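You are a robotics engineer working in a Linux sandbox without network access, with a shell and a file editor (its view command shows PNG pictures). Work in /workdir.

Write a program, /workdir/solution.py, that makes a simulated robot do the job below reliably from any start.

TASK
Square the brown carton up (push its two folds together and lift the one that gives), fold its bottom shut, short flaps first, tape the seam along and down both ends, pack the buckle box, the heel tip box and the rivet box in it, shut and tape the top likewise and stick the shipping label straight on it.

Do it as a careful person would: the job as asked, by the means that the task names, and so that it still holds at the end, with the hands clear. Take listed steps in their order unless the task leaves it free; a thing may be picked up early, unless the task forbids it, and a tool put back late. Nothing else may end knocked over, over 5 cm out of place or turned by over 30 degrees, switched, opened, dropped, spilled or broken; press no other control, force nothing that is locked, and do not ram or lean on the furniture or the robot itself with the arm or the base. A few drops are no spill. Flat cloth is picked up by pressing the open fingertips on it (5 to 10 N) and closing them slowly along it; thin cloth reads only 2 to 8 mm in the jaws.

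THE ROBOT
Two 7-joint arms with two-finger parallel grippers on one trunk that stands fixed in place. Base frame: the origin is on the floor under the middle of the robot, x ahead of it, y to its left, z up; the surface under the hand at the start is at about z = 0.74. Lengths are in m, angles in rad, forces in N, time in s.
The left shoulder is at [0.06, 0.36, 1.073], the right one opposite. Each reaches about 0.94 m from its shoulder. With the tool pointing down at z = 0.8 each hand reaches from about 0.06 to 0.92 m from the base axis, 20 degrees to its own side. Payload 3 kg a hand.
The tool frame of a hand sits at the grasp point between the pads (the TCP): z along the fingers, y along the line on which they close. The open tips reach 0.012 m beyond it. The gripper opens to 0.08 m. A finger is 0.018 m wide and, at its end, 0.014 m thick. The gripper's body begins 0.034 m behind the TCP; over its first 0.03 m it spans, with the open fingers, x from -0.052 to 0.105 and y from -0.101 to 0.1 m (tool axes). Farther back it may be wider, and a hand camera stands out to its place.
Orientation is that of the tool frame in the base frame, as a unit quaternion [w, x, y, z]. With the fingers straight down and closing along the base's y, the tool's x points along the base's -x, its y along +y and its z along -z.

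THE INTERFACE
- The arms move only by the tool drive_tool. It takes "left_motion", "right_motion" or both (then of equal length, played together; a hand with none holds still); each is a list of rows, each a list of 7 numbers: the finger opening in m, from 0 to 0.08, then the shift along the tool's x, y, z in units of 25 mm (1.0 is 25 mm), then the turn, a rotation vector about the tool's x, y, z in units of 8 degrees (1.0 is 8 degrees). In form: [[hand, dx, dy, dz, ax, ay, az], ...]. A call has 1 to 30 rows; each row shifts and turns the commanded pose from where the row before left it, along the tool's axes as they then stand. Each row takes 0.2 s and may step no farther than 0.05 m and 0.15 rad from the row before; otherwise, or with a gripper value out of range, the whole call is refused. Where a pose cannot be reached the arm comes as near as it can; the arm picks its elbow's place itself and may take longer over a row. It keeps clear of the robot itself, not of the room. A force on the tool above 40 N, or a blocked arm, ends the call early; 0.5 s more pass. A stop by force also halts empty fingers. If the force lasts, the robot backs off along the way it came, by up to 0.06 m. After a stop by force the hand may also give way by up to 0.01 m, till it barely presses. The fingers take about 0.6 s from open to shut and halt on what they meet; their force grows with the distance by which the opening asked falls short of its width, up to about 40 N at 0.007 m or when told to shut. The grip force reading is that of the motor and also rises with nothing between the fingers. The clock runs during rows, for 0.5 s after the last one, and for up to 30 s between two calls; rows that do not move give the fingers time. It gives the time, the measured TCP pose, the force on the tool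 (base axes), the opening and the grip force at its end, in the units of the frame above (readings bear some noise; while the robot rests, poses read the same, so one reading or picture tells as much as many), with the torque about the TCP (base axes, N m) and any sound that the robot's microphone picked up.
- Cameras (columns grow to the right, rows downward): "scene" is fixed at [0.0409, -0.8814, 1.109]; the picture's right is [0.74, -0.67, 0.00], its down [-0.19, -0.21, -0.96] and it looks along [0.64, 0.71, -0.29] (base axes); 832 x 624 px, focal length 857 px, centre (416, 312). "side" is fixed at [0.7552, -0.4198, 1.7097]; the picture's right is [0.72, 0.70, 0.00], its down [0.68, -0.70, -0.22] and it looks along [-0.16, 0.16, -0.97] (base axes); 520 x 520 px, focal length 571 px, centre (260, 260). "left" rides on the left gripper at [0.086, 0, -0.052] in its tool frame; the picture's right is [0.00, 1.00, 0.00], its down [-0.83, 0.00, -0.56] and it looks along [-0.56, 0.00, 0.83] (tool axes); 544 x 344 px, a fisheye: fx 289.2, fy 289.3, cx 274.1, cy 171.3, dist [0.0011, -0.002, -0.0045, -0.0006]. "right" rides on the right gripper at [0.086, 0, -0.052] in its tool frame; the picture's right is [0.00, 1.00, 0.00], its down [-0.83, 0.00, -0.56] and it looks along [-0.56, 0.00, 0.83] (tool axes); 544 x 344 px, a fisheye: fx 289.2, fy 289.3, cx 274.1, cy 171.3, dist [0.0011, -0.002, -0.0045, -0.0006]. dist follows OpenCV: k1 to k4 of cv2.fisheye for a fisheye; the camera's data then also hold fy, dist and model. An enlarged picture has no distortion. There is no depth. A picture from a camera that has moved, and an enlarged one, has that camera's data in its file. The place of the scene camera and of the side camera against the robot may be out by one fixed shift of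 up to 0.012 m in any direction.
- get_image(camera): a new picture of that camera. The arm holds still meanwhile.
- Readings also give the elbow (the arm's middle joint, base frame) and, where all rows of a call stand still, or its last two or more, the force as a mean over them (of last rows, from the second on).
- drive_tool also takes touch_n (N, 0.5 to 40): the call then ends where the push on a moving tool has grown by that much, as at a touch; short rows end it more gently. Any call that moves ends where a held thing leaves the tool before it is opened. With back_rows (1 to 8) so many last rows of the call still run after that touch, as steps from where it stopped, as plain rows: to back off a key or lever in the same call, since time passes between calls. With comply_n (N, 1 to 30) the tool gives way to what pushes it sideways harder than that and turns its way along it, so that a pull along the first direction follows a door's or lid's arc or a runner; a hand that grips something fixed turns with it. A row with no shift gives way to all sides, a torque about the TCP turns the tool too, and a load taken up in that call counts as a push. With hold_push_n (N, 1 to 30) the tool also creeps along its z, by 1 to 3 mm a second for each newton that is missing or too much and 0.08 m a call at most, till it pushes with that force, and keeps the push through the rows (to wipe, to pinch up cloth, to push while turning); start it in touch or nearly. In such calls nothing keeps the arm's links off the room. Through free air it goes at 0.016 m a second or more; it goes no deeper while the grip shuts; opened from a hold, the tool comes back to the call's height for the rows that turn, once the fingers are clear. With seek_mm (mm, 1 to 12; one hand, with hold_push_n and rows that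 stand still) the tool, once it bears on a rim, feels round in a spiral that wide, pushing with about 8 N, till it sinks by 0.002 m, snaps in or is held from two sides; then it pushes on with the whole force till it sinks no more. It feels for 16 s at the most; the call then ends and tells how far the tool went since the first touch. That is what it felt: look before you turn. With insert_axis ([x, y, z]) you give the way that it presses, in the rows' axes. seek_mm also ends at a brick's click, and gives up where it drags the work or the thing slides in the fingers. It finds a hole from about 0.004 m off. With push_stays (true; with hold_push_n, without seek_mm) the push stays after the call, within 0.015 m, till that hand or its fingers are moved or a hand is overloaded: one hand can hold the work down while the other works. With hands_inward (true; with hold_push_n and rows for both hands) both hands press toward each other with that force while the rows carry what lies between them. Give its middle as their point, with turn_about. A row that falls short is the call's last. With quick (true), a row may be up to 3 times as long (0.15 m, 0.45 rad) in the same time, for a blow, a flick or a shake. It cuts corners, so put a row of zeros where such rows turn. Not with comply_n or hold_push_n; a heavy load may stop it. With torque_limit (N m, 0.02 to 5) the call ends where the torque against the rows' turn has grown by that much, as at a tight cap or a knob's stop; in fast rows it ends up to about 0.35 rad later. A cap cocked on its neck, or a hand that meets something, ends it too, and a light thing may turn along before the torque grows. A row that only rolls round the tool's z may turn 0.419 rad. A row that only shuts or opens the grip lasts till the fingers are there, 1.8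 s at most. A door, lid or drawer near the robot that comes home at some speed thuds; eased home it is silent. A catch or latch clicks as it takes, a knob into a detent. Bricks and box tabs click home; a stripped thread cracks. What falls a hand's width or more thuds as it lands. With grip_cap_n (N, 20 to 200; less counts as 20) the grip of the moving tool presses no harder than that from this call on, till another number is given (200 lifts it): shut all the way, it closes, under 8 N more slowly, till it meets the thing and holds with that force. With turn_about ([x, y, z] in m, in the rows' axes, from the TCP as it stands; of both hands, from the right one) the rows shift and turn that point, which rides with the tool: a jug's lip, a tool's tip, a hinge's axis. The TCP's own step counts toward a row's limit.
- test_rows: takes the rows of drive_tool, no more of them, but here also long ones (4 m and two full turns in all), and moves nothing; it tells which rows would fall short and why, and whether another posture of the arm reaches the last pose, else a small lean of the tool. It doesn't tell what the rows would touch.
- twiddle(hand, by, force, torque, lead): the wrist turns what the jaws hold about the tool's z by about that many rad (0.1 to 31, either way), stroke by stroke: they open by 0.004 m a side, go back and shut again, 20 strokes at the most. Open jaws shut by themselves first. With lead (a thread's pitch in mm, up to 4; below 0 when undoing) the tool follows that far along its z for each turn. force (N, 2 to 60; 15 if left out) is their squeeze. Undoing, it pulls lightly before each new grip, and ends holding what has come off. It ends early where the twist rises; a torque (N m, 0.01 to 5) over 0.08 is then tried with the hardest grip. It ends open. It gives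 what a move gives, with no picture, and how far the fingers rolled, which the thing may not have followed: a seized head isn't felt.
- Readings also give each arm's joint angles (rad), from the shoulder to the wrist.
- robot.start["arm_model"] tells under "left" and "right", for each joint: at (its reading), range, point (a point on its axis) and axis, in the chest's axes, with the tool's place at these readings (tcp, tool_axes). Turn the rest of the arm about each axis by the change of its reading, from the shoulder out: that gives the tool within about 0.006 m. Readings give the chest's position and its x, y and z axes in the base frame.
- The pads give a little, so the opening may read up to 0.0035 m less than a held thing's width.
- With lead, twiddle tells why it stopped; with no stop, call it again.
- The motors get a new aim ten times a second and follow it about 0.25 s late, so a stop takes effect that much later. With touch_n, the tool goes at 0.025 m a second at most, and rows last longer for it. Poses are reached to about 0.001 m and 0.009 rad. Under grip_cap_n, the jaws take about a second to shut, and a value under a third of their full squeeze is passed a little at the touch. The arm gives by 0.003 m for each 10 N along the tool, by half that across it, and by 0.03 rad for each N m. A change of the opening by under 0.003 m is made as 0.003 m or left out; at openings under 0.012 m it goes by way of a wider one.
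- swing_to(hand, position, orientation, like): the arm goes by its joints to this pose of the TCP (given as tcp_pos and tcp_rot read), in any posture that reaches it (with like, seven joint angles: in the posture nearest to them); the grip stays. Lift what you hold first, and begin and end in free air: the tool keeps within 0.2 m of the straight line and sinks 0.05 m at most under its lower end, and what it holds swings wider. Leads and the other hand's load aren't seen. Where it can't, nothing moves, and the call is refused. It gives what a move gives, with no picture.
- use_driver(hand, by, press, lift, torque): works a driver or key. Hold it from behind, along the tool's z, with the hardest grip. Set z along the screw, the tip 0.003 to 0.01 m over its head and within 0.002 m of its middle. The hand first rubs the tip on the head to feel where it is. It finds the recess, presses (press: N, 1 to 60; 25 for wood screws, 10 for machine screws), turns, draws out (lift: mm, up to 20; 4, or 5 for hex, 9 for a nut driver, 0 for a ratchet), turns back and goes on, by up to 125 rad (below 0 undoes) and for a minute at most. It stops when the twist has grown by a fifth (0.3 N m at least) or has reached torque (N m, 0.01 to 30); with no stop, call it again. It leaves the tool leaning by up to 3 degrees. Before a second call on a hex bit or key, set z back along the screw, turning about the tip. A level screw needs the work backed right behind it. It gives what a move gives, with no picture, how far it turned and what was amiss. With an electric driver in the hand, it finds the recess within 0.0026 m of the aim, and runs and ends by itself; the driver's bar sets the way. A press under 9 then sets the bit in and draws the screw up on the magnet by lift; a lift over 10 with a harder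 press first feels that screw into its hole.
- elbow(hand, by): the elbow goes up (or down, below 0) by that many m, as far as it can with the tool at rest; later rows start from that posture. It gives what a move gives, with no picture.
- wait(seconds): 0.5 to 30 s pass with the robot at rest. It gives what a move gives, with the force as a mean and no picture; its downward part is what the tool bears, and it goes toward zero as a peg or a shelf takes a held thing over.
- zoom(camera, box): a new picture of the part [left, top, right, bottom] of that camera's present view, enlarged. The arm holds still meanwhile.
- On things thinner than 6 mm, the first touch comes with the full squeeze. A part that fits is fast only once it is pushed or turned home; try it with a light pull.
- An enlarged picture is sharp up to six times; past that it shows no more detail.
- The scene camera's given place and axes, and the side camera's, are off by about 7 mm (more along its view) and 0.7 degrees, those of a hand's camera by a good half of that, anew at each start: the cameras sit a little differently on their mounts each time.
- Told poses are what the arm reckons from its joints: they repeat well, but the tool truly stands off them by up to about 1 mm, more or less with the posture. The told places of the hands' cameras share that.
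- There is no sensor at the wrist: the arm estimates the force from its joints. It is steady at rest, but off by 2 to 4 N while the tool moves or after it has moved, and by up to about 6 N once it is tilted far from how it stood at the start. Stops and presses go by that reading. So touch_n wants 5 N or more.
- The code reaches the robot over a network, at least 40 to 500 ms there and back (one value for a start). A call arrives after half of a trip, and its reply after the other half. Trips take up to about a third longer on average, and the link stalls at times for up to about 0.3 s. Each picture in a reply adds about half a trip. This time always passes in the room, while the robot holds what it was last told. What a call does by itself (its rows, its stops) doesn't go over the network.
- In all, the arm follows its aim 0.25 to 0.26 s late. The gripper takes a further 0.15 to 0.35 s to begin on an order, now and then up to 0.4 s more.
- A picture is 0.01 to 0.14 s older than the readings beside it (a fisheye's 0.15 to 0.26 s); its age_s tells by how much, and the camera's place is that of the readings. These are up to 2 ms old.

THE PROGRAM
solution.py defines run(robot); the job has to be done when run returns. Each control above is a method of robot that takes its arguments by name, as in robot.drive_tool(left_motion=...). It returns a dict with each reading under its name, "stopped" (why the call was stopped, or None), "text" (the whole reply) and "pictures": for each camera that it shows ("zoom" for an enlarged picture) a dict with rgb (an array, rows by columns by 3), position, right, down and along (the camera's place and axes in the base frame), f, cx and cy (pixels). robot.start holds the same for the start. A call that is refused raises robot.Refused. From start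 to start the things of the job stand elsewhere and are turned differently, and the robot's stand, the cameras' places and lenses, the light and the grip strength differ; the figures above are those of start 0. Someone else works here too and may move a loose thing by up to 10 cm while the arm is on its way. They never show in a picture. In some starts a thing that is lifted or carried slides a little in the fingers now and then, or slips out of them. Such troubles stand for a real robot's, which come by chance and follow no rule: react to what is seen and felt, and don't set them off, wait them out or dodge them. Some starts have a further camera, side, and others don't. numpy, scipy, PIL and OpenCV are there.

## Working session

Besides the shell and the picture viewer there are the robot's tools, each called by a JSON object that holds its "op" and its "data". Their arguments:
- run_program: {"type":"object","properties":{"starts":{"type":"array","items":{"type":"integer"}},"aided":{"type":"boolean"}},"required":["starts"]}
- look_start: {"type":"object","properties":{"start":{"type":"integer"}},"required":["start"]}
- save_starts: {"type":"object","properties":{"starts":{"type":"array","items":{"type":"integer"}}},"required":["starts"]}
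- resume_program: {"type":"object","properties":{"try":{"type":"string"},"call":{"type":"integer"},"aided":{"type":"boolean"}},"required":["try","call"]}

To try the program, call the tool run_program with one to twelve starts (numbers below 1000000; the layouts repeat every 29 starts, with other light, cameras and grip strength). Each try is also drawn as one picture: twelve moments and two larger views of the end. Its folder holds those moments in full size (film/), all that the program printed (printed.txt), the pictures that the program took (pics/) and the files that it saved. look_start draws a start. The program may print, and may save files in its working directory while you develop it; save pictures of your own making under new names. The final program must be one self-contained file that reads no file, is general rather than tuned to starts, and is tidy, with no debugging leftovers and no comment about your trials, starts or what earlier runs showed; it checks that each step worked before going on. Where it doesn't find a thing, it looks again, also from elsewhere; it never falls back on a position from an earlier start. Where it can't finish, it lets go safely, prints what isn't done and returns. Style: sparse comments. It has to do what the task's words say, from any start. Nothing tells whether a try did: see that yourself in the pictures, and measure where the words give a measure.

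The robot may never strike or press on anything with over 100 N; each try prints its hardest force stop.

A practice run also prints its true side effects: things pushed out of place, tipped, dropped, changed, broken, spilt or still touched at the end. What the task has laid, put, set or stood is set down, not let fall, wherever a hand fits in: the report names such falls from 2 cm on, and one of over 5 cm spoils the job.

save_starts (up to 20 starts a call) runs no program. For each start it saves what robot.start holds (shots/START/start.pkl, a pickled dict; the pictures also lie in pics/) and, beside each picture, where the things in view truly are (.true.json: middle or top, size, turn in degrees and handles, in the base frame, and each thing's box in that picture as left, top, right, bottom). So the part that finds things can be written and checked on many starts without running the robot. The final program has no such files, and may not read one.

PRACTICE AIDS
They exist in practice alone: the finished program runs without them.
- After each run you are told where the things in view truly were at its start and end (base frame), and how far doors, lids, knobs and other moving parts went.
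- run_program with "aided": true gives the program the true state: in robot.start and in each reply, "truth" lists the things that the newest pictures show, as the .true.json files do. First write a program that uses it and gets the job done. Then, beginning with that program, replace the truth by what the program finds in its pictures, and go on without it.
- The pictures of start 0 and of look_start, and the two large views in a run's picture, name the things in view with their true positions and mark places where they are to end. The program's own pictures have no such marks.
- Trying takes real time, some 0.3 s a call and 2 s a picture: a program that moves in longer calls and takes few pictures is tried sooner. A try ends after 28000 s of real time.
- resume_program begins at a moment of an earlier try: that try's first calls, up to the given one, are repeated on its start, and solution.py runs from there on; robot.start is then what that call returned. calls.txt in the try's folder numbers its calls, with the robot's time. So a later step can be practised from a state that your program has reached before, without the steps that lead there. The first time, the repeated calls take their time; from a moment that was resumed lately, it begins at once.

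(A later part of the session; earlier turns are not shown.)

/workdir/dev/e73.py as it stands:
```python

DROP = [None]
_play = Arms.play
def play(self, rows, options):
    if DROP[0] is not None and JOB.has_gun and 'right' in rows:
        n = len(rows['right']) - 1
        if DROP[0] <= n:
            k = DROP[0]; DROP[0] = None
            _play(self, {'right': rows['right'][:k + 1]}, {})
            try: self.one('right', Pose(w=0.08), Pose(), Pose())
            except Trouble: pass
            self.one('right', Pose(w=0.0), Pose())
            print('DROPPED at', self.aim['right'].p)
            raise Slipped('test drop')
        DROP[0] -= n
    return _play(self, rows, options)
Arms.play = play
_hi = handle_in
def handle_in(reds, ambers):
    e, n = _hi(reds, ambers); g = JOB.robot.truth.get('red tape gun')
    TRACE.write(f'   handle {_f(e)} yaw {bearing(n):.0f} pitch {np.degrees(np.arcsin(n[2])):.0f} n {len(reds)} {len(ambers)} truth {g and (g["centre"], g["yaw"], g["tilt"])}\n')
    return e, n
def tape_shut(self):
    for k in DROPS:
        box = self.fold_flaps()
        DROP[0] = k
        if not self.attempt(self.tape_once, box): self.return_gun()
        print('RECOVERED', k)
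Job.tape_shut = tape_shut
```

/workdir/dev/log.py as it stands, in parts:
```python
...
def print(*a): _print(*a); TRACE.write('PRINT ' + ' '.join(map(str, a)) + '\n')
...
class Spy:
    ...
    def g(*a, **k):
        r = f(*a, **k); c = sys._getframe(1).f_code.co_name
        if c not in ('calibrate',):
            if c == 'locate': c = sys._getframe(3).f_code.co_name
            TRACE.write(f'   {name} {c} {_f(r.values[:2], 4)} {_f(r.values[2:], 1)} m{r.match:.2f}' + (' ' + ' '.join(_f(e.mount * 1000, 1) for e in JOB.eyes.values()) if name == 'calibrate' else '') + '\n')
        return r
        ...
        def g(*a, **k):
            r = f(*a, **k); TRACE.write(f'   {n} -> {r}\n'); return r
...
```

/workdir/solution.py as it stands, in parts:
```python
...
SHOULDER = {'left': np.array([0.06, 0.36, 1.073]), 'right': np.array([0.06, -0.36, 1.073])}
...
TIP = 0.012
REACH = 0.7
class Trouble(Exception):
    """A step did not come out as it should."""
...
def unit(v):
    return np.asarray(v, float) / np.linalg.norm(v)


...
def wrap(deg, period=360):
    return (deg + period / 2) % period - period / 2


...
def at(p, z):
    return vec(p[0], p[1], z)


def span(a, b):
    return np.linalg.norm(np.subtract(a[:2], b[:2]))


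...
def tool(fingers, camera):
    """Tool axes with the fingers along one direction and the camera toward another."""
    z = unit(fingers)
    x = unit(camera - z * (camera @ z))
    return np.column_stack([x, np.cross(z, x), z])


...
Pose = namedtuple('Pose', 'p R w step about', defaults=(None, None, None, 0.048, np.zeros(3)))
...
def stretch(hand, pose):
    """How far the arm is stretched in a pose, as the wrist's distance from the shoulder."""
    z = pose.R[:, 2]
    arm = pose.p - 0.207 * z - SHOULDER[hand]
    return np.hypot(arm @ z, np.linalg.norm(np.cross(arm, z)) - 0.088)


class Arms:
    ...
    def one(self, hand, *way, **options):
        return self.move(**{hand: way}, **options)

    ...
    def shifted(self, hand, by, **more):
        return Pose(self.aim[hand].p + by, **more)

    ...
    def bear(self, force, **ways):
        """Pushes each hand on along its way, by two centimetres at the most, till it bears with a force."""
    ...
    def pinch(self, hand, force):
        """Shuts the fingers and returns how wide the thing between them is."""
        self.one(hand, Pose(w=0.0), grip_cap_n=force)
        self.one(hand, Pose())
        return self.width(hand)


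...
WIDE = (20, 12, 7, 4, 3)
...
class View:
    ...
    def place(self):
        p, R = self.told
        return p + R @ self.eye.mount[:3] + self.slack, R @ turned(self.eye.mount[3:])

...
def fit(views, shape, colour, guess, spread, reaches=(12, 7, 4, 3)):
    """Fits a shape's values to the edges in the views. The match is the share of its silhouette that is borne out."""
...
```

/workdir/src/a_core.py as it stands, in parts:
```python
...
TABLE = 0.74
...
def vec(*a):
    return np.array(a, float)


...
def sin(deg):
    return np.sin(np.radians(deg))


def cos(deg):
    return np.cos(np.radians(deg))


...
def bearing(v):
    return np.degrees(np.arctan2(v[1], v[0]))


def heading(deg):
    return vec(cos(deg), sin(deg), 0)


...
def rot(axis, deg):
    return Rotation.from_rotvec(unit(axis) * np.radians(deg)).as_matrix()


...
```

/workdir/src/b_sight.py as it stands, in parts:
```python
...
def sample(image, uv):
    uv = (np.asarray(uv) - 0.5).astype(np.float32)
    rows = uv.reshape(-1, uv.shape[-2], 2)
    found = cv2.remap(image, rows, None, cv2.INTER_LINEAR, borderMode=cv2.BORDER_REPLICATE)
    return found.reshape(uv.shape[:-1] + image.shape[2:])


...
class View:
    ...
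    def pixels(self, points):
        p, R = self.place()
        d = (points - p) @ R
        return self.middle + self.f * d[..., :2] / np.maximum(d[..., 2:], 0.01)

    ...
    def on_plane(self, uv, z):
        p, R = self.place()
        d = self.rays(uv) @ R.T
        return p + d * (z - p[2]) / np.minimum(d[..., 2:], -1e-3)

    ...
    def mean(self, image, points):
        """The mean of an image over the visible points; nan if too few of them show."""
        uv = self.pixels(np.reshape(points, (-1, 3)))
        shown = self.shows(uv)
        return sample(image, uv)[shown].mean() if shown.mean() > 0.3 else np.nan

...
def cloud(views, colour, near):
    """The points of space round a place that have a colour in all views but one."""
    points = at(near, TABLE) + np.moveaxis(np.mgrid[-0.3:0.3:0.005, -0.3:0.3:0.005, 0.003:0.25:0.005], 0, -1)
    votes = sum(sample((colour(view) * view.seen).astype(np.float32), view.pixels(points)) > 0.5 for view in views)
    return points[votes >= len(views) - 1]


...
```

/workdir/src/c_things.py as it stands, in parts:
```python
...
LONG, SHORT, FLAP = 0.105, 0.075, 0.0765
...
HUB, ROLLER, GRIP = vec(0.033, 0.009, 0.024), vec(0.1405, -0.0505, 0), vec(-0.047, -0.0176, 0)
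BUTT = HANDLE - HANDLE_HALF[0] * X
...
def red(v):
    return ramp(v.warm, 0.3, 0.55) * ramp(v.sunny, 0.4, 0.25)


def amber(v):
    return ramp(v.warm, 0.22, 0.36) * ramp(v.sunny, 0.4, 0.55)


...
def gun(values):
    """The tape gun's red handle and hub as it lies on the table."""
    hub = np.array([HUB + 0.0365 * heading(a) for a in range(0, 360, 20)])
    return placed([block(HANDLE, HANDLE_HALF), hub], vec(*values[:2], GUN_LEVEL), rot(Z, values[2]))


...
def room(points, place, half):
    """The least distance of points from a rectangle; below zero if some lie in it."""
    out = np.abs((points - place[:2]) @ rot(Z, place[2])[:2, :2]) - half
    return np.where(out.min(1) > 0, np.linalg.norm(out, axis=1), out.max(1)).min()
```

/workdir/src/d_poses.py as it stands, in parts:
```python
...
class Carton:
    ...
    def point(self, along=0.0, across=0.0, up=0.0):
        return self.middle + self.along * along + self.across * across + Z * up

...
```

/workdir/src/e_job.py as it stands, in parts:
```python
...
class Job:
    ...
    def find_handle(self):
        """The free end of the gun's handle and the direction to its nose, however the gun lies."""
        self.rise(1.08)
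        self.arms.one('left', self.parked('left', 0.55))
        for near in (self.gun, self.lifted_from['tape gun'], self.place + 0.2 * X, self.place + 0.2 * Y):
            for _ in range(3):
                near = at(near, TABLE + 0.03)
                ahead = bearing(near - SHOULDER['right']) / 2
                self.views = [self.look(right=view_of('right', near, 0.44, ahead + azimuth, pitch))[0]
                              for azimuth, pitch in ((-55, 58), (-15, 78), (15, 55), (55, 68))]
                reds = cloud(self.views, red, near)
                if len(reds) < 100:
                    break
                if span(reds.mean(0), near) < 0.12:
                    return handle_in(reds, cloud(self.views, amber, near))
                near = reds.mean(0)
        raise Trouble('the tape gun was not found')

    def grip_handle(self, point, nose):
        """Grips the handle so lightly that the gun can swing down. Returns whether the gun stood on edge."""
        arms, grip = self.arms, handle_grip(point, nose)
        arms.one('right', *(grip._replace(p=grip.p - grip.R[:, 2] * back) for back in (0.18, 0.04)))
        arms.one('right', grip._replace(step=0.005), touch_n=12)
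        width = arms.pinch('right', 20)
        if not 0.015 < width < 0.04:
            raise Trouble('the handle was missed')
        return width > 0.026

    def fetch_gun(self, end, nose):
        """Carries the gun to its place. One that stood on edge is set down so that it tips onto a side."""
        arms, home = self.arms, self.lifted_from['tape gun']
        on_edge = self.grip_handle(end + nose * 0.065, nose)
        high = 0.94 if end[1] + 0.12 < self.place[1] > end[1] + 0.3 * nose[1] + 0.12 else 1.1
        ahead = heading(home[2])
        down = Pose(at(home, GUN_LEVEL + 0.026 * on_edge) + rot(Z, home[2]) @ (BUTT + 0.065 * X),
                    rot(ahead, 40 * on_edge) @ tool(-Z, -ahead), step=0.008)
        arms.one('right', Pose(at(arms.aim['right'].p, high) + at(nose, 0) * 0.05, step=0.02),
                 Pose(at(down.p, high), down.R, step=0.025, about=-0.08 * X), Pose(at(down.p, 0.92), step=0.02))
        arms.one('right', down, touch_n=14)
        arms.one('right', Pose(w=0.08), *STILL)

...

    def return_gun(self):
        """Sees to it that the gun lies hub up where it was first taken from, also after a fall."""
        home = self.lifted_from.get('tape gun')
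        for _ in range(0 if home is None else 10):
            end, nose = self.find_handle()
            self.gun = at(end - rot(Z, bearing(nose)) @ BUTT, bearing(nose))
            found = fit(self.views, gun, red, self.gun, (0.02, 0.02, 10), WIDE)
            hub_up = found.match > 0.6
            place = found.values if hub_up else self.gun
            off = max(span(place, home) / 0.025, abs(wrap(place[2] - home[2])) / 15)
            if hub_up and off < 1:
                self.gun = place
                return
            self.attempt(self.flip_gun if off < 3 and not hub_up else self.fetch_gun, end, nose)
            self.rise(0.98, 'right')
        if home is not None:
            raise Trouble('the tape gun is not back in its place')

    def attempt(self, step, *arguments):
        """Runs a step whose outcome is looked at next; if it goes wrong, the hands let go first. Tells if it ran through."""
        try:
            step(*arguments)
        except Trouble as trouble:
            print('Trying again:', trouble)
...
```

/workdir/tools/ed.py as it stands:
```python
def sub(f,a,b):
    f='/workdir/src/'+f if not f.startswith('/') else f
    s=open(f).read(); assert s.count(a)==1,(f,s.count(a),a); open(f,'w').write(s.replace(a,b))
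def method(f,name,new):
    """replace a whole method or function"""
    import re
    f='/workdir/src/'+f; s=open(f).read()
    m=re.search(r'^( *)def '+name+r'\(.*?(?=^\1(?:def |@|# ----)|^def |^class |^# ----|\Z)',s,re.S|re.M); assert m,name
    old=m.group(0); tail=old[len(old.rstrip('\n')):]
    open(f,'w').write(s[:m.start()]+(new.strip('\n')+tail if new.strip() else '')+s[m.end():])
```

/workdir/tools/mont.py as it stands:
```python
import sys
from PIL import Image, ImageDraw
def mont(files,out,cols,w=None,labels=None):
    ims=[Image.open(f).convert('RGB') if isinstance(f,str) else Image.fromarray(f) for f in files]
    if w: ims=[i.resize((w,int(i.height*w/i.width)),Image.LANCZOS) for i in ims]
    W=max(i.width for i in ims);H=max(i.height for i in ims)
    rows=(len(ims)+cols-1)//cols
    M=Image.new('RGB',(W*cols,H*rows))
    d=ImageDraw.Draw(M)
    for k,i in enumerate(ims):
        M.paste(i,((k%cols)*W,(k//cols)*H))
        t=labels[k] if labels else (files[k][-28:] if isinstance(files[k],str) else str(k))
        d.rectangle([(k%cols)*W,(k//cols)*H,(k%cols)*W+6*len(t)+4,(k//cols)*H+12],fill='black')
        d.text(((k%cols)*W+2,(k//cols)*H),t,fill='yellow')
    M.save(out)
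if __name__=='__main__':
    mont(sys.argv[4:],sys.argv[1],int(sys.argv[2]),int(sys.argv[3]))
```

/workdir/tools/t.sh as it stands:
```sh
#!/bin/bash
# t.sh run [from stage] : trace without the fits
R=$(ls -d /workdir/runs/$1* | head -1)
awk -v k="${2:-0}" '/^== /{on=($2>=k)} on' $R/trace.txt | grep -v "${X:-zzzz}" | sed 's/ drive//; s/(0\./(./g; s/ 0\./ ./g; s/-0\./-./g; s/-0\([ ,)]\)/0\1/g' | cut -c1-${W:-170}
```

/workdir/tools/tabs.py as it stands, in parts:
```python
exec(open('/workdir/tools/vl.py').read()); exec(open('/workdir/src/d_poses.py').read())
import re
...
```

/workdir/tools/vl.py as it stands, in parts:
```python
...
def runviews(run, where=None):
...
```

{"op": "resume_program", "data": {"try": "071_start24", "call": 108, "aided": true}}

```text
start 24: the program ran to its end; ended at 657 s after 245 calls; force stops 0; side effects: none; picture: runs/073_start24/film.png
truly, at the start (base frame, m): brown carton middle [0.644, -0.294, 0.742], turned -56.0 degrees; buckle box middle [0.589, 0.022, 0.766], turned 169.0 degrees; brown carton inside top [0.61, -0.318, 0.818], turned -56.0 degrees; heel tip box middle [0.607, 0.109, 0.767], turned 169.0 degrees; rivet box middle [0.623, 0.191, 0.764], turned 169.0 degrees; shipping label middle [0.777, -0.017, 0.815], turned -112.0 degrees; brown carton left bottom flap middle [0.559, -0.316, 0.748], turned to 0.0 degrees (shut 90.0, open 0.0); brown carton front bottom flap middle [0.573, -0.343, 0.742], turned to 0.0 degrees (shut 90.0, open 0.0); brown carton left wall middle [0.627, -0.27, 0.748], turned to 2.0 degrees (shut 90.0, open 0.0); brown carton back bottom flap middle [0.658, -0.467, 0.751], turned to 0.0 degrees (shut 90.0, open 0.0); brown carton left top flap middle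 [0.695, -0.223, 0.748], turned to 0.0 degrees (shut 90.0, open 0.0); brown carton front top flap middle [0.716, -0.246, 0.742], turned to 0.0 degrees (shut 90.0, open 0.0); order board middle [0.616, 0.104, 0.744], turned 79.0 degrees; brown carton right bottom flap middle [0.678, -0.49, 0.744], turned to -0.0 degrees (shut 90.0, open 0.0); brown carton back wall middle [0.729, -0.418, 0.751], turned to 178.0 degrees (shut 90.0, open 0.0); brown carton right wall middle [0.746, -0.443, 0.744], turned to 2.0 degrees (shut 90.0, open 0.0)
truly, at the end (base frame, m): brown carton middle [0.594, -0.283, 0.864], turned 10.0 degrees; buckle box middle [0.589, 0.022, 0.766], turned 169.0 degrees; brown carton inside top [0.582, -0.207, 0.906], turned 10.0 degrees; heel tip box middle [0.607, 0.109, 0.767], turned 169.0 degrees; rivet box middle [0.623, 0.191, 0.764], turned 169.0 degrees; shipping label middle [0.777, -0.017, 0.815], turned -112.0 degrees; red tape gun middle [0.848, -0.361, 0.767], turned -95.0 degrees; carton leaflet middle [1.009, -0.354, 0.873], turned -86.0 degrees; brown carton front bottom flap middle [0.589, -0.253, 0.935], turned to 52.3 degrees (shut 90.0, open 0.0); brown carton right bottom flap middle [0.65, -0.195, 0.91], turned to 87.4 degrees (shut 90.0, open 0.0); brown carton right wall middle [0.687, -0.189, 0.864], turned to 89.6 degrees (shut 90.0, open 0.0); brown carton front top flap middle [0.594, -0.283, 0.778], turned to 0.2 degrees (shut 90.0, open 0.0); brown carton right top flap middle [0.687, -0.189, 0.782], turned to -0.0 degrees (shut 90.0, open 0.0); brown carton left bottom flap middle [0.514, -0.219, 0.91], turned to 87.3 degrees (shut 90.0, open 0.0); brown carton back bottom flap middle [0.575, -0.161, 0.935], turned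 to 52.6 degrees (shut 90.0, open 0.0); order board middle [0.616, 0.104, 0.744], turned 79.0 degrees
truly, parts that move: brown carton left bottom flap turns from 90 (shut) to 0 (open) degrees: 0 at the start, 0 to 107.3 on the way, 87.3 at the end; brown carton front bottom flap turns from 90 (shut) to 0 (open) degrees: 0 at the start, -0.3 to 90.3 on the way, 52.3 at the end; brown carton left wall turns from 90 (shut) to 0 (open) degrees: 2 at the start, 2 to 134.5 on the way, 89.6 at the end; brown carton back bottom flap turns from 90 (shut) to 0 (open) degrees: 0 at the start, -2 to 90.3 on the way, 52.6 at the end; brown carton left top flap turns from 90 (shut) to 0 (open) degrees: 0 at the start, 0 to 0 on the way, 0 at the end; brown carton front top flap turns from 90 (shut) to 0 (open) degrees: 0 at the start, 0 to 2 on the way, 0.2 at the end; brown carton right bottom flap turns from 90 (shut) to 0 (open) degrees: -0 at the start, -0 to 114.9 on the way, 87.4 at the end; brown carton back wall turns from 90 (shut) to 0 (open) degrees: 178 at the start, 45.5 to 178 on the way, 90.4 at the end
DROPPED at [ 0.69   -0.4189  1.0968]
Trying again: test drop
Trying again: an arm fell short
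Trying again: an arm fell short
Trying again: an arm fell short
Trying again: an arm fell short
Trying again: an arm fell short
Trying again: an arm fell short
Trying again: the handle was missed
Trying again: an arm fell short
Trying again: an arm fell short
Trying again: an arm fell short
FAILED 4 tape_shut: Trouble('the tape gun is not back in its place') at tape_shut:1820 return_gun:1109
```

```bash
cd /workdir; X='rise:\|fit \|release:' W=190 tools/t.sh 073_start24 4 | sed 's/ C(.*T:[^ ]*//' | awk '/DROPPED/{on=1} on' | head -48 | cut -c1-190
```

```text
PRINT DROPPED at [ .69   -.4189  1.0968]
PRINT Trying again: test drop
132 300s find_handle:1043 L(.471 .347 1.080) F(-1 1 2) w53.6
133 303s find_handle:1048 R(.611 -.292 1.087) F(0 1 1) w79.8
135 306s find_handle:1048 R(.661 -.408 1.119) F(-1 0 0) w79.8
137 309s find_handle:1048 R(.528 -.453 1.079) F(0 1 0) w79.8
139 312s find_handle:1048 R(.634 -.490 1.109) F(-3 1 0) w79.8
141 316s find_handle:1048 R(.744 -.199 1.087) F(0 1 1) w79.8
143 319s find_handle:1048 R(.738 -.310 1.117) F(-1 1 0) w79.8
145 322s find_handle:1048 R(.674 -.366 1.079) F(-2 -1 1) w79.8
147 324s find_handle:1048 R(.775 -.395 1.108) F(-1 1 0) w79.8
   handle (.794 -.435 .747) yaw 126 pitch 63 n 2439 777 truth ([0.817, -.385, .767], -101.0, 176)
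149 328s grip_handle:1061 R(.789 -.506 .974) F(0 0 2) w70.0
   SHORT right : row 9 (row 9: the arm is stretched; short by .02 m and .122 rad)[[-.346, 1.213, -.021, .412, .552, 1.827, -1.894]]
PRINT Trying again: an arm fell short
   SHORT right : row 1 (row 1: the arm is stretched; short by .008 m and .0 rad)[[-.356, 1.171, .014, .483, .518, 1.801, -1.904]]
   SHORT right : row 1 (row 1: the arm is stretched; short by .025 m and .0 rad)[[-.363, 1.168, .038, .464, .497, 1.819, -1.888]]
   SHORT right : row 1 (row 1: the arm is stretched; short by .035 m and .0 rad)[[-.363, 1.148, .038, .469, .501, 1.831, -1.883]]
154 335s find_handle:1043 L(.470 .347 1.060) F(0 -1 1) w73.5
155 340s find_handle:1048 R(.599 -.202 1.087) F(-1 2 0) w79.8
157 343s find_handle:1048 R(.659 -.314 1.119) F(0 2 0) w79.8
159 345s find_handle:1048 R(.531 -.369 1.079) F(1 1 -1) w79.8
161 348s find_handle:1048 R(.639 -.398 1.109) F(0 2 1) w79.8
163 353s find_handle:1048 R(.743 -.196 1.087) F(-1 1 2) w79.8
165 356s find_handle:1048 R(.738 -.309 1.116) F(-1 0 1) w79.8
167 358s find_handle:1048 R(.674 -.364 1.079) F(-1 1 1) w79.8
169 361s find_handle:1048 R(.777 -.392 1.108) F(-2 0 0) w79.8
   handle (.794 -.436 .747) yaw 126 pitch 63 n 2465 768 truth ([0.817, -.385, .767], -101.0, 176)
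171 364s grip_handle:1061 R(.789 -.508 .968) F(0 1 -1) w70.0
   SHORT right : row 9 (row 9: the arm is stretched; short by .015 m and .087 rad)[[-.412, 1.232, .229, .414, .344, 1.806, -1.888]]
PRINT Trying again: an arm fell short
   SHORT right : row 1 (row 1: the arm is stretched; short by .008 m and .0 rad)[[-.419, 1.222, .232, .429, .346, 1.805, -1.892]]
   SHORT right : row 1 (row 1: the arm is stretched; short by .021 m and .0 rad)[[-.449, 1.169, .305, .487, .29, 1.799, -1.874]]
   SHORT right : row 1 (row 1: the arm is stretched; short by .035 m and .0 rad)[[-.447, 1.173, .318, .454, .281, 1.826, -1.861]]
176 370s find_handle:1043 L(.470 .349 1.079) F(1 0 1) w80.1
177 375s find_handle:1048 R(.603 -.201 1.088) F(-2 2 0) w79.8
179 378s find_handle:1048 R(.661 -.313 1.120) F(-1 2 1) w79.8
181 381s find_handle:1048 R(.532 -.368 1.081) F(-1 1 0) w79.8
183 384s find_handle:1048 R(.642 -.397 1.110) F(-2 1 1) w79.8
185 388s find_handle:1048 R(.746 -.196 1.087) F(-2 1 2) w79.8
187 391s find_handle:1048 R(.740 -.308 1.117) F(-1 1 0) w79.8
189 394s find_handle:1048 R(.676 -.363 1.080) F(-1 0 1) w79.8
191 396s find_handle:1048 R(.778 -.393 1.109) F(-3 1 1) w79.8
   handle (.794 -.435 .746) yaw 127 pitch 63 n 2437 724 truth ([0.817, -.385, .767], -101.0, 176)
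193 400s grip_handle:1061 R(.790 -.504 .973) F(-2 2 1) w70.0
   SHORT right : row 9 (row 9: the arm is stretched; short by .023 m and .122 rad)[[-.447, 1.182, .354, .504, .213, 1.763, -1.84]]
PRINT Trying again: an arm fell short
   SHORT right : row 1 (row 1: the arm is stretched; short by .007 m and .0 rad)[[-.464, 1.19, .414, .494, .161, 1.773, -1.827]]
```

```bash
cd /workdir && cat > /tmp/a.py <<'E'
exec(open('/workdir/tools/vl.py').read())
import inspect
V=[(e,v) for e,v in runviews('073_start24') if 142<=e['n']<=148]
views=[v for e,v in V]
near=vec(0.81,-0.39,0)
reds=cloud(views,red,near); ambers=cloud(views,amber,near)
ims=[v.rgb.clip(0,255).astype(np.uint8)[40:480,100:700] for v in views]
import matplotlib; matplotlib.use('Agg'); import matplotlib.pyplot as plt
f,a=plt.subplots(1,2,figsize=(12,4.4),dpi=100)
for k,(i,j) in enumerate(((0,1),(1,2))):
    a[k].plot(ambers[:,i],ambers[:,j],'.',c='orange'); a[k].plot(reds[:,i],reds[:,j],'r.',ms=2); a[k].axis('equal')
f.savefig('v/b.png'); b=np.array(Image.open('v/b.png').convert('RGB'))
mont(ims+[b[:,:600].copy(),b[:,600:].copy()],'v/a.png',3,500)
E
python3 /tmp/a.py
```

```text
Traceback (most recent call last):
  File "/tmp/a.py", line 8, in <module>
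    import matplotlib; matplotlib.use('Agg'); import matplotlib.pyplot as plt
    ^^^^^^^^^^^^^^^^^
ModuleNotFoundError: No module named 'matplotlib'
```

View /workdir/v/a.png

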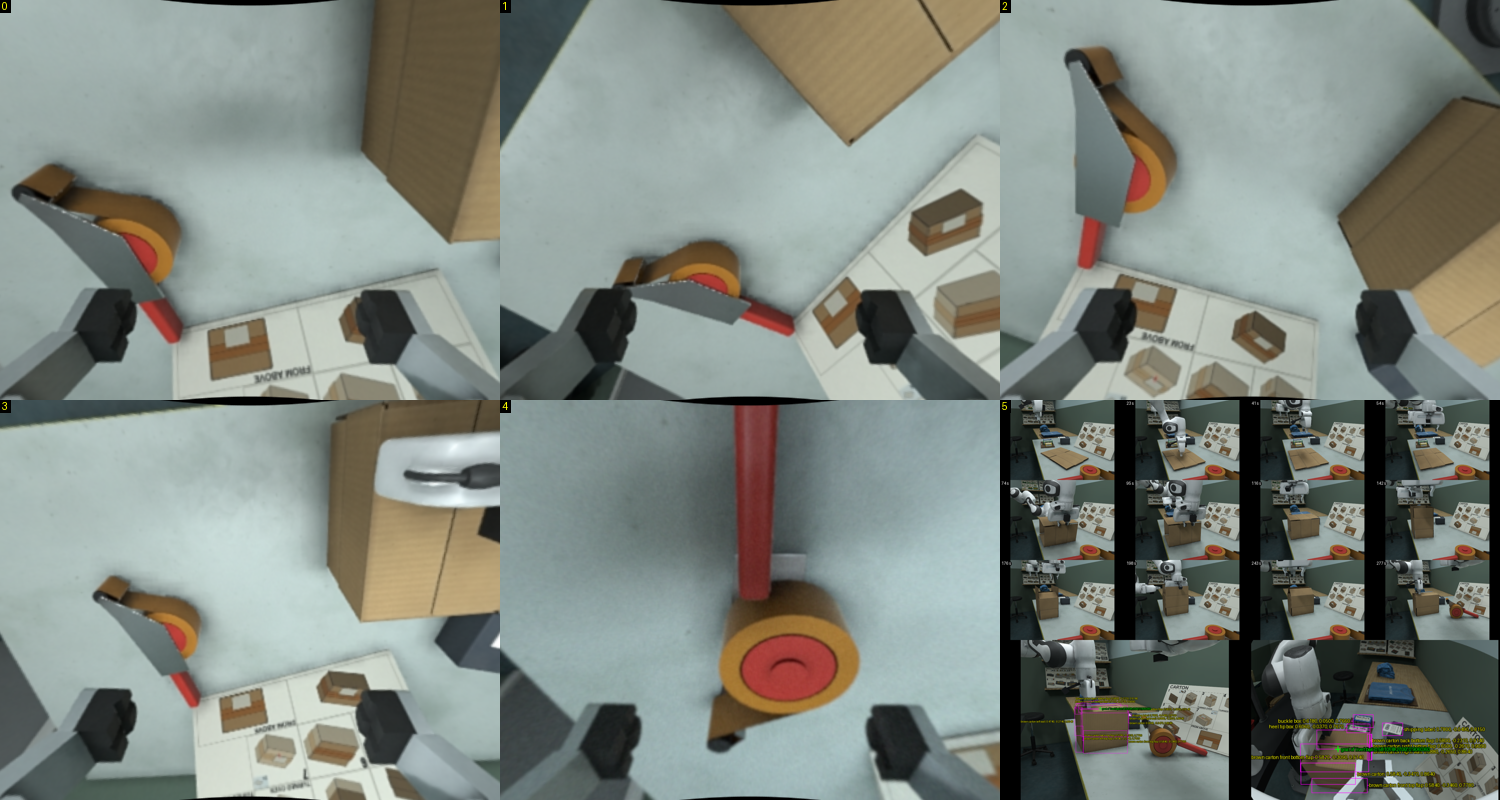

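```bash
cd /workdir && cat > tools/cl.py <<'E'
# cl.py run lastcall : the four views before a call, with the clouds from above and from the side
exec(open('/workdir/tools/vl.py').read())
def four(run,n):
    return [v for e,v in runviews(run,'find_handle') if e['n']<=n][-4:]
def plot(sets,i,j,mid):
    im=np.full((366,500,3),255,np.uint8)
    for pts,col in sets:
        for p in pts: cv2.circle(im,(int(250+(p[i]-mid[i])*900),int(183-(p[j]-mid[j])*900)),1,col,-1)
    return im
if __name__=='__main__':
    views=four(sys.argv[1],int(sys.argv[2])); near=views[1].on_plane(views[1].middle[None],TABLE+0.03)[0]
    reds=cloud(views,red,near); ambers=cloud(views,amber,near); mid=reds.mean(0)
    S=[(ambers,(255,170,0)),(reds,(200,0,0))]
    mont([v.rgb.clip(0,255).astype(np.uint8)[40:480,100:700] for v in views]+[plot(S,0,1,mid),plot(S,1,2,mid)],'/workdir/v/a.png',3,500)
E
python3 tools/cl.py 073_start24 148
```

```text
(no output)
```

View /workdir/v/a.png

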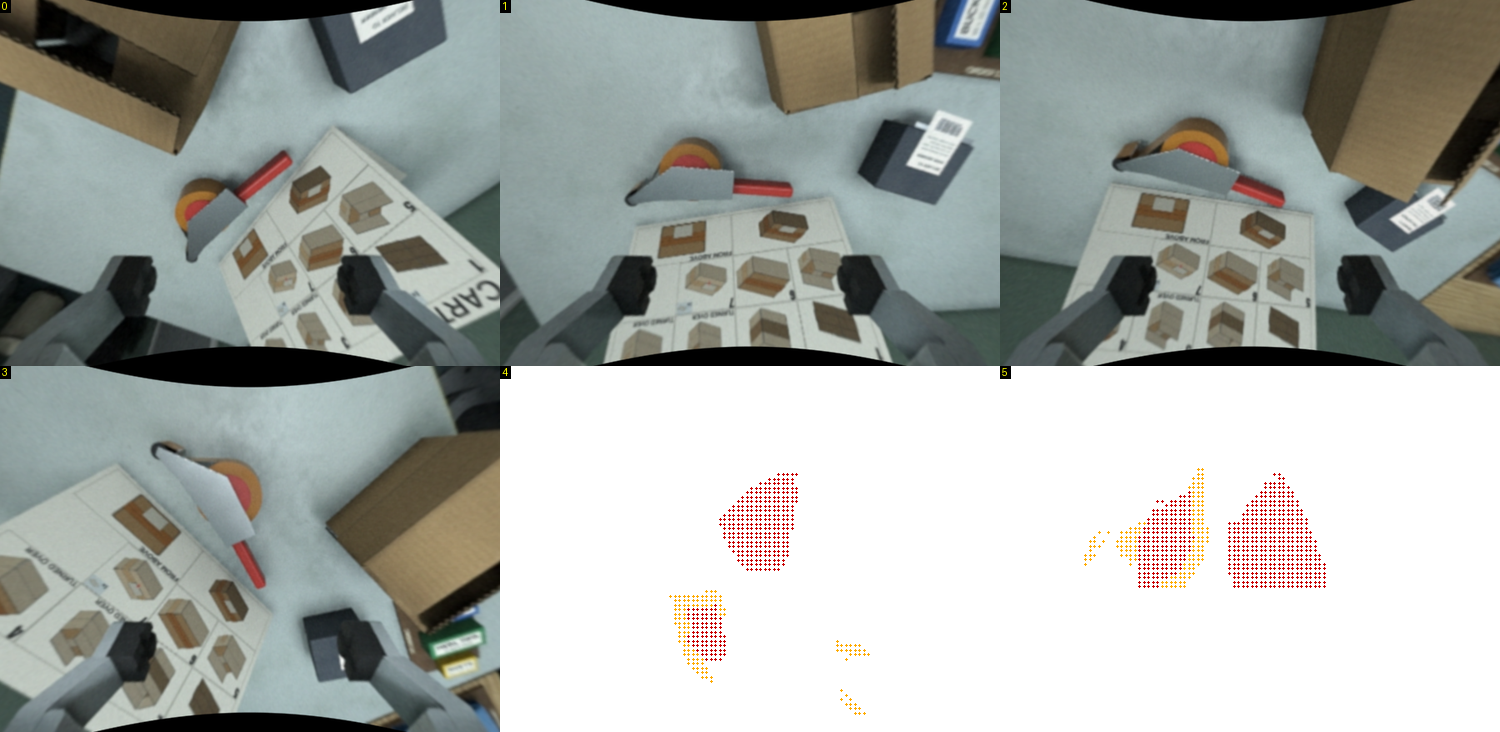

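```bash
cd /workdir && python3 - <<'E'
exec(open('tools/ed.py').read())
method('c_things.py','handle_in','''
def handle_in(views, ends):
    """Which of some points is the free end of the gun's handle, and its direction: red runs from there to the roll."""
    reds = [cv2.GaussianBlur(red(v), (0, 0), 5) for v in views]
    bodies = [np.maximum(red(v), amber(v)) for v in views]
    rolls = [cv2.blur(body, (61, 61)) for body in bodies]

    def shown(images, points):
        return np.mean([sample(image.astype(np.float32), v.pixels(points)) for v, image in zip(views, images)], axis=(0, 2))

    found = []
    for yaw in range(0, 360, 10):
        for pitch in (-50, -35, -22, -10, 0, 10, 22):
            nose = heading(yaw) * cos(pitch) + Z * sin(pitch)
            bar, behind, roll = (ends[:, None] + np.outer(places, nose)
                                 for places in ((0.008, 0.03, 0.05, 0.072), (-0.012, -0.02), (HUB[0] - BUTT[0],)))
            score = shown(reds, bar) - 0.5 * shown(bodies, behind) + 0.4 * shown(rolls, roll) - abs(pitch) / 2000
            found.append((score.max(), ends[score.argmax()], nose))
    return max(found, key=lambda candidate: candidate[0])[1:]
''')
sub('e_job.py','return handle_in(reds, cloud(self.views, amber, near))','return handle_in(self.views, reds)')
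E
cat > /tmp/a.py <<'E'
exec(open('/workdir/tools/cl.py').read().split("if __name__")[0])
for n in (148,170,192,340):
    views=four('073_start24',n); near=views[1].on_plane(views[1].middle[None],TABLE+0.03)[0]
    t=time.time(); reds=cloud(views,red,near); e,d=handle_in(views,reds); print(n,len(reds),e,bearing(d),np.degrees(np.arcsin(d[2])),time.time()-t)
c=vec(.817,-.385,.767); print(c+rot(Z,-101)@(BUTT*(1,-1,1)))
E
python3 /tmp/a.py
```

```text
148 2439 [ 0.872  -0.2447  0.758 ] -109.99999999999999 0.0 1.0339148044586182
170 2463 [ 0.8657 -0.2507  0.773 ] -109.99999999999999 0.0 1.0051097869873047
192 2429 [ 0.8644 -0.2508  0.773 ] -109.99999999999999 0.0 1.0121023654937744
340 2192 [ 0.8797 -0.2171  0.763 ] -100.0 0.0 1.0252079963684082
[ 0.8636 -0.2377  0.767 ]
```

```bash
cd /workdir && python3 - <<'E'
exec(open('tools/ed.py').read())
sub('c_things.py','((0.008, 0.03, 0.05, 0.072), (-0.012, -0.02), (HUB[0] - BUTT[0],))','((0.012, 0.03, 0.05, 0.072), (-0.003, -0.012), (HUB[0] - BUTT[0],))')
method('d_poses.py','handle_grip','''
def within_reach(point, fingers, camera, w):
    """The right hand at a point, its roll kept within the wrist's range, leaning toward the shoulder where reach asks it."""
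    outward = bearing(point - SHOULDER['right'])
    camera = heading(outward + 225 + np.clip(wrap(bearing(camera) - outward - 225), -158, 158))
    for lean in np.arange(0, 0.6, 0.05):
        pose = Pose(point + Z * 0.012 * lean, tool(fingers + heading(outward) * lean, camera), w)
        if stretch('right', pose) < REACH:
            break
    return pose
''')
method('e_job.py','grip_handle','''
    def come_down(self, pose, force):
        """Brings the right hand to a pose along its fingers, the last stretch feeling its way."""
        near = pose.p - pose.R[:, 2] * 0.05
        self.arms.one('right', pose._replace(p=at(near + unit(SHOULDER['right'] - near) * 0.04, 1.0)), Pose(near, step=0.025))
        self.arms.one('right', pose._replace(step=0.005), touch_n=force)

    def drag_gun(self, end, nose):
        """Draws the gun by its roll out of a place where the hand has no room for the handle."""
        arms, home = self.arms, self.lifted_from['tape gun']
        roll = end + nose * 0.17
        self.come_down(within_reach(roll + Z * 0.06, -Z, -X, 0.01), 6)
        arms.one('right', arms.shifted('right', Z * -0.06, step=0.005), touch_n=6)
        arms.bear(15, right=-Z)
        top = arms.aim['right'].p
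        way = [vec(top[0], min(top[1], self.place[1] - 0.22), top[2]), at(home, top[2])]
        self.gun = home
        arms.one('right', *(Pose(point, step=0.012) for point in way))

    def grip_handle(self, point, nose):
        """Grips the handle so lightly that the gun can swing down. Returns whether the gun stood on edge."""
        self.come_down(within_reach(at(point, max(point[2], TABLE + TIP + 0.003)), nose * nose[2] - Z, -nose, 0.07), 12)
        width = self.arms.pinch('right', 20)
        if not 0.015 < width < 0.04:
            raise Trouble('the handle was missed')
        return width > 0.026
''')
sub('e_job.py','self.grip_handle(end + nose * 0.065, nose)','self.grip_handle(end + nose * 0.055, nose)')
sub('e_job.py','(BUTT + 0.065 * X)','(BUTT + 0.058 * X)')
sub('e_job.py','''        ahead = heading(home[2])
        down =''','''        ahead, self.gun = heading(home[2]), home
        down =''')
method('e_job.py','return_gun','''
    def return_gun(self):
        """Sees to it that the gun lies hub up where it was first taken from, also after a fall."""
        home = self.lifted_from.get('tape gun')
        for tries in range(0 if home is None else 12):
            end, nose = self.find_handle()
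            self.gun = at(end - rot(Z, bearing(nose)) @ BUTT, bearing(nose))
            found = fit(self.views, gun, red, self.gun, (0.02, 0.02, 10), WIDE)
            hub_up = found.match > 0.6
            if hub_up:
                self.gun = found.values
            off = max(span(self.gun, home) / 0.025, abs(wrap(self.gun[2] - home[2])) / 15)
            grip = end + nose * 0.055
            cramped = grip[0] > self.edge + 0.35 or room(grip[None, :2], self.place, (LONG, SHORT)) < 0.12
            if hub_up and off < 1:
                return
            if cramped and tries % 3 < 2:
                self.attempt(self.drag_gun, end, nose)
            else:
                self.attempt(self.flip_gun if off < 3 and not hub_up else self.fetch_gun, end, nose)
        if home is not None:
            raise Trouble('the tape gun is not back in its place')
''')
E
sed -i 's/^_hi = handle_in/_hi = handle_in/; s/def handle_in(reds, ambers):/def handle_in(views, reds):/; s/_hi(reds, ambers)/_hi(views, reds)/; s/ {len(ambers)}//' dev/e73.py
./build.sh 4 071_start24 4 && cat dev/e73.py >> solution.py; echo "DROPS = [24, 34, 18]" >> solution.py; grep -n "self.place\b" src/e_job.py | head -20
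```

```text
resume 071_start24 call 108
44:        return Pose(vec(0.47, max(self.place[1], -0.25) + aside * SIDE[hand], height), rot(Z, -45 * SIDE[hand]) @ DOWN)
63:        self.place, self.tray, self.feeder, self.gun = lying.values, tray.values, feeder.values, tape_gun.values
148:        for near in (self.gun, self.lifted_from['tape gun'], self.place + 0.2 * X, self.place + 0.2 * Y):
176:        way = [vec(top[0], min(top[1], self.place[1] - 0.22), top[2]), at(home, top[2])]
192:        high = 0.94 if end[1] + 0.12 < self.place[1] > end[1] + 0.3 * nose[1] + 0.12 else 1.1
225:            cramped = grip[0] > self.edge + 0.35 or room(grip[None, :2], self.place, (LONG, SHORT)) < 0.12
```

{"op": "resume_program", "data": {"try": "071_start24", "call": 108, "aided": true}}

```text
start 24: the program ran to its end; ended at 772 s after 267 calls; force stops 0; side effects: none; picture: runs/074_start24/film.png
truly, at the start (base frame, m): brown carton middle [0.644, -0.294, 0.742], turned -56.0 degrees; buckle box middle [0.589, 0.022, 0.766], turned 169.0 degrees; brown carton inside top [0.61, -0.318, 0.818], turned -56.0 degrees; heel tip box middle [0.607, 0.109, 0.767], turned 169.0 degrees; rivet box middle [0.623, 0.191, 0.764], turned 169.0 degrees; shipping label middle [0.777, -0.017, 0.815], turned -112.0 degrees; brown carton left bottom flap middle [0.559, -0.316, 0.748], turned to 0.0 degrees (shut 90.0, open 0.0); brown carton front bottom flap middle [0.573, -0.343, 0.742], turned to 0.0 degrees (shut 90.0, open 0.0); brown carton left wall middle [0.627, -0.27, 0.748], turned to 2.0 degrees (shut 90.0, open 0.0); brown carton back bottom flap middle [0.658, -0.467, 0.751], turned to 0.0 degrees (shut 90.0, open 0.0); brown carton left top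 flap middle [0.695, -0.223, 0.748], turned to 0.0 degrees (shut 90.0, open 0.0); brown carton front top flap middle [0.716, -0.246, 0.742], turned to 0.0 degrees (shut 90.0, open 0.0); order board middle [0.616, 0.104, 0.744], turned 79.0 degrees; brown carton right bottom flap middle [0.678, -0.49, 0.744], turned to -0.0 degrees (shut 90.0, open 0.0); brown carton back wall middle [0.729, -0.418, 0.751], turned to 178.0 degrees (shut 90.0, open 0.0); brown carton right wall middle [0.746, -0.443, 0.744], turned to 2.0 degrees (shut 90.0, open 0.0)
truly, at the end (base frame, m): brown carton middle [0.558, -0.23, 0.742], turned 15.0 degrees; buckle box middle [0.589, 0.022, 0.766], turned 169.0 degrees; brown carton inside top [0.569, -0.271, 0.818], turned 15.0 degrees; heel tip box middle [0.607, 0.109, 0.767], turned 169.0 degrees; rivet box middle [0.623, 0.191, 0.764], turned 169.0 degrees; shipping label middle [0.777, -0.017, 0.815], turned -112.0 degrees; red tape gun middle [0.654, -0.672, 0.769], turned -9.0 degrees; order board middle [0.616, 0.104, 0.744], turned 79.0 degrees
truly, parts that move: brown carton left bottom flap turns from 90 (shut) to 0 (open) degrees: 0 at the start, 0 to 90 on the way, 87 at the end; brown carton front bottom flap turns from 90 (shut) to 0 (open) degrees: 0 at the start, 0 to 90.3 on the way, 51.2 at the end; brown carton left wall turns from 90 (shut) to 0 (open) degrees: 2 at the start, 2 to 89.9 on the way, 89.9 at the end; brown carton back bottom flap turns from 90 (shut) to 0 (open) degrees: 0 at the start, 0 to 90.3 on the way, 51.5 at the end; brown carton left top flap turns from 90 (shut) to 0 (open) degrees: 0 at the start, 0 to 0.2 on the way, 0.2 at the end; brown carton front top flap turns from 90 (shut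) to 0 (open) degrees: 0 at the start, 0 to 2.1 on the way, 2.1 at the end; brown carton right bottom flap turns from 90 (shut) to 0 (open) degrees: -0 at the start, -0 to 90 on the way, 87.1 at the end; brown carton back wall turns from 90 (shut) to 0 (open) degrees: 178 at the start, 90.1 to 178 on the way, 90.1 at the end
Trying again: a held thing slipped out
RECOVERED 24
DROPPED at [ 0.7318 -0.3482  1.0555]
Trying again: test drop
RECOVERED 34
DROPPED at [ 0.6412 -0.482   1.0454]
Trying again: test drop
RECOVERED 18
```

```bash
cd /workdir && cat > tools/g.sh <<'E'
#!/bin/bash
# g.sh run : the gun's recovery in short
X='rise:\|release:\|find_handle:\|fit f\|fit c\|fit p\|hold_shut\|pick:\|find:\|find_carton' W=400 /workdir/tools/t.sh $1 ${2:-4} | sed 's/ C(.*T:[^ ]*//; s/ L([^)]*) F([^)]*) w[0-9.]*//' | cut -c1-${W2:-120}
E
chmod +x tools/g.sh; tools/g.sh 074_start24 | grep -v "bear:\|straighten" | head -90
```

```text
== 4 tape_shut after call 108
PRINT Trying again: a held thing slipped out
   handle (.485 -.666 .773) yaw -20 pitch 0 n 4202 truth ([0.635, -.688, .769], -13.0, 0)
   fit return_gun (.6367 -.6895) (-12.8) m0.92
PRINT RECOVERED 24
PRINT DROPPED at [ .7318 -.3482  1.0555]
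PRINT Trying again: test drop
   handle (.836 -.657 .773) yaw 100 pitch 0 n 1795 truth ([0.812, -.504, .767], 108.0, 176)
   fit return_gun (.7766 -.5110) (106.5) m0.37
180 386s come_down:1065 R(.807 -.489 .883) F(-1 2 1) w10.1
181 388s come_down:1066 R(.806 -.490 .833) F(-1 0 2) w10.1
182 391s drag_gun:1073 R(.807 -.488 .811) F(0 1 0) w10.1 STOP row 7 (right hand): the force on the tool changed by as mu
186 399s drag_gun:1078 R(.652 -.671 .811) F(3 4 15) w10.5
   handle (.684 -.836 .778) yaw 100 pitch -22 n 1224 truth ([0.654, -.688, .768], 109.0, 174)
   fit return_gun (.6212 -.6927) (108.3) m0.28
197 419s come_down:1065 R(.672 -.768 .804) F(0 1 1) w70.0
198 422s come_down:1066 R(.675 -.782 .772) F(-1 2 2) w70.0 STOP row 10 (right hand): the force on the tool changed by as
199 424s grip_handle:1083 R(.674 -.781 .772) F(-2 2 4) w26.9
200 425s grip_handle:1083 R(.674 -.781 .772) F(-2 2 4) w26.9
201 431s fetch_gun:1096 R(.551 -.671 .918) F(0 1 -2) w22.0
202 433s fetch_gun:1098 R(.551 -.672 .917) F(-1 1 -1) w22.0 STOP row 2 (right hand): the force on the tool changed by as
203 435s fetch_gun:1099 R(.551 -.671 .916) F(-1 0 3) w79.8
   handle (.466 -.835 .758) yaw 50 pitch 0 n 2805 truth ([0.549, -.709, .789], 56.0, 90)
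   fit return_gun (.5483 -.7054) (50.3) m0.42
222 467s come_down:1065 R(.502 -.793 .809) F(0 2 0) w69.6
223 470s come_down:1066 R(.503 -.793 .761) F(-1 2 8) w69.6
224 472s grip_handle:1083 R(.502 -.793 .759) F(-2 1 1) w36.7
225 473s grip_handle:1083 R(.502 -.793 .759) F(-2 2 1) w36.7
226 478s fetch_gun:1096 R(.553 -.673 .920) F(-1 0 -3) w33.9
227 481s fetch_gun:1098 R(.553 -.675 .877) F(-1 1 2) w34.3 STOP row 8 (right hand): the force on the tool changed by as 
228 484s fetch_gun:1099 R(.553 -.676 .877) F(-1 1 1) w80.1
   handle (.489 -.731 .783) yaw 30 pitch -10 n 4552 truth ([0.614, -.64, .769], 28.0, 0)
   fit return_gun (.6155 -.6389) (28.7) m0.93
239 504s come_down:1065 R(.544 -.699 .822) F(-1 1 0) w68.9
240 506s come_down:1066 R(.536 -.704 .773) F(-2 2 2) w68.9
241 509s grip_handle:1083 R(.536 -.704 .774) F(-2 2 2) w22.0
242 510s grip_handle:1083 R(.536 -.704 .774) F(-2 2 2) w22.0
243 514s fetch_gun:1096 R(.553 -.672 .921) F(-2 1 2) w22.0
244 521s fetch_gun:1098 R(.553 -.673 .775) F(-3 2 8) w22.0
245 524s fetch_gun:1099 R(.553 -.673 .777) F(-2 2 1) w79.8
   handle (.504 -.666 .773) yaw -10 pitch 0 n 4260 truth ([0.658, -.672, .769], -9.0, 0)
   fit return_gun (.6602 -.6727) (-8.8) m0.89
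PRINT RECOVERED 34
PRINT DROPPED at [ .6412 -.482   1.0454]
PRINT Trying again: test drop
   handle (.457 -.322 .758) yaw 0 pitch 22 n 2635 truth ([0.607, -.317, .789], 1.0, 90)
   fit return_gun (.6104 -.2969) (2.5) m0.31
296 614s come_down:1065 R(.615 -.321 .931) F(-1 0 1) w10.1
297 616s come_down:1066 R(.615 -.321 .903) F(-2 0 2) w10.1 STOP row 8 (right hand): the force on the tool changed by as 
298 618s drag_gun:1073 R(.615 -.321 .881) F(-2 0 4) w10.1 STOP row 7 (right hand): the force on the tool changed by as m
301 627s drag_gun:1078 R(.646 -.672 .879) F(-1 2 0) w10.1
   handle (.463 -.366 .753) yaw 0 pitch 22 n 2814 truth ([0.612, -.363, .789], -1.0, 90)
   fit return_gun (.6165 -.3372) (3.7) m0.29
320 658s come_down:1065 R(.621 -.365 .927) F(-2 3 0) w9.1
321 661s come_down:1066 R(.621 -.366 .876) F(-1 1 2) w9.1
322 663s drag_gun:1073 R(.621 -.366 .856) F(-1 2 1) w9.1 STOP row 6 (right hand): the force on the tool changed by as mu
326 672s drag_gun:1078 R(.650 -.670 .855) F(-1 6 12) w9.8
   handle (.494 -.666 .773) yaw 0 pitch 10 n 2613 truth ([0.641, -.664, .789], 1.0, 90)
   fit return_gun (.6458 -.6577) (-4.9) m0.27
337 693s come_down:1065 R(.506 -.666 .828) F(-1 2 2) w69.6
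338 695s come_down:1066 R(.514 -.667 .778) F(0 0 2) w69.6
339 698s grip_handle:1083 R(.514 -.667 .778) F(0 1 2) w33.9
340 699s grip_handle:1083 R(.514 -.667 .778) F(0 1 2) w33.9
341 700s flip_gun:1105 R(.514 -.667 .778) F(-1 1 2) w70.0
342 704s come_down:1065 R(.538 -.666 .832) F(-1 3 1) w70.0
343 706s come_down:1066 R(.546 -.667 .784) F(-1 1 1) w70.0
344 708s grip_handle:1083 R(.546 -.667 .783) F(-2 1 2) w34.3
345 710s grip_handle:1083 R(.546 -.666 .783) F(-2 2 1) w34.3
346 714s fetch_gun:1096 R(.551 -.674 .922) F(-2 1 0) w33.9
347 717s fetch_gun:1098 R(.550 -.674 .875) F(-1 2 3) w36.0 STOP row 8 (right hand): the force on the tool changed by as 
348 719s fetch_gun:1099 R(.550 -.673 .875) F(-1 2 1) w80.1
   handle (.469 -.721 .778) yaw 30 pitch 0 n 4544 truth ([0.601, -.64, .769], 24.0, 0)
   fit return_gun (.6034 -.6390) (24.8) m0.93
359 738s come_down:1065 R(.518 -.694 .829) F(-1 3 1) w68.9
360 741s come_down:1066 R(.517 -.694 .778) F(0 2 2) w68.9
361 744s grip_handle:1083 R(.517 -.694 .778) F(0 1 2) w23.1
362 745s grip_handle:1083 R(.517 -.694 .778) F(0 1 2) w23.1
363 748s fetch_gun:1096 R(.553 -.673 .921) F(-2 2 0) w22.0
364 755s fetch_gun:1098 R(.554 -.674 .782) F(-2 0 0) w22.0 STOP row 19 (right hand): the force on the tool changed by as
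365 758s fetch_gun:1099 R(.552 -.674 .781) F(-2 2 1) w80.1
   handle (.499 -.671 .773) yaw 0 pitch 0 n 4249 truth ([0.654, -.672, .769], -9.0, 0)
   fit return_gun (.6562 -.6741) (-9.3) m0.91
PRINT RECOVERED 18
== 5 turn_over after call 375
== end after call 375
```

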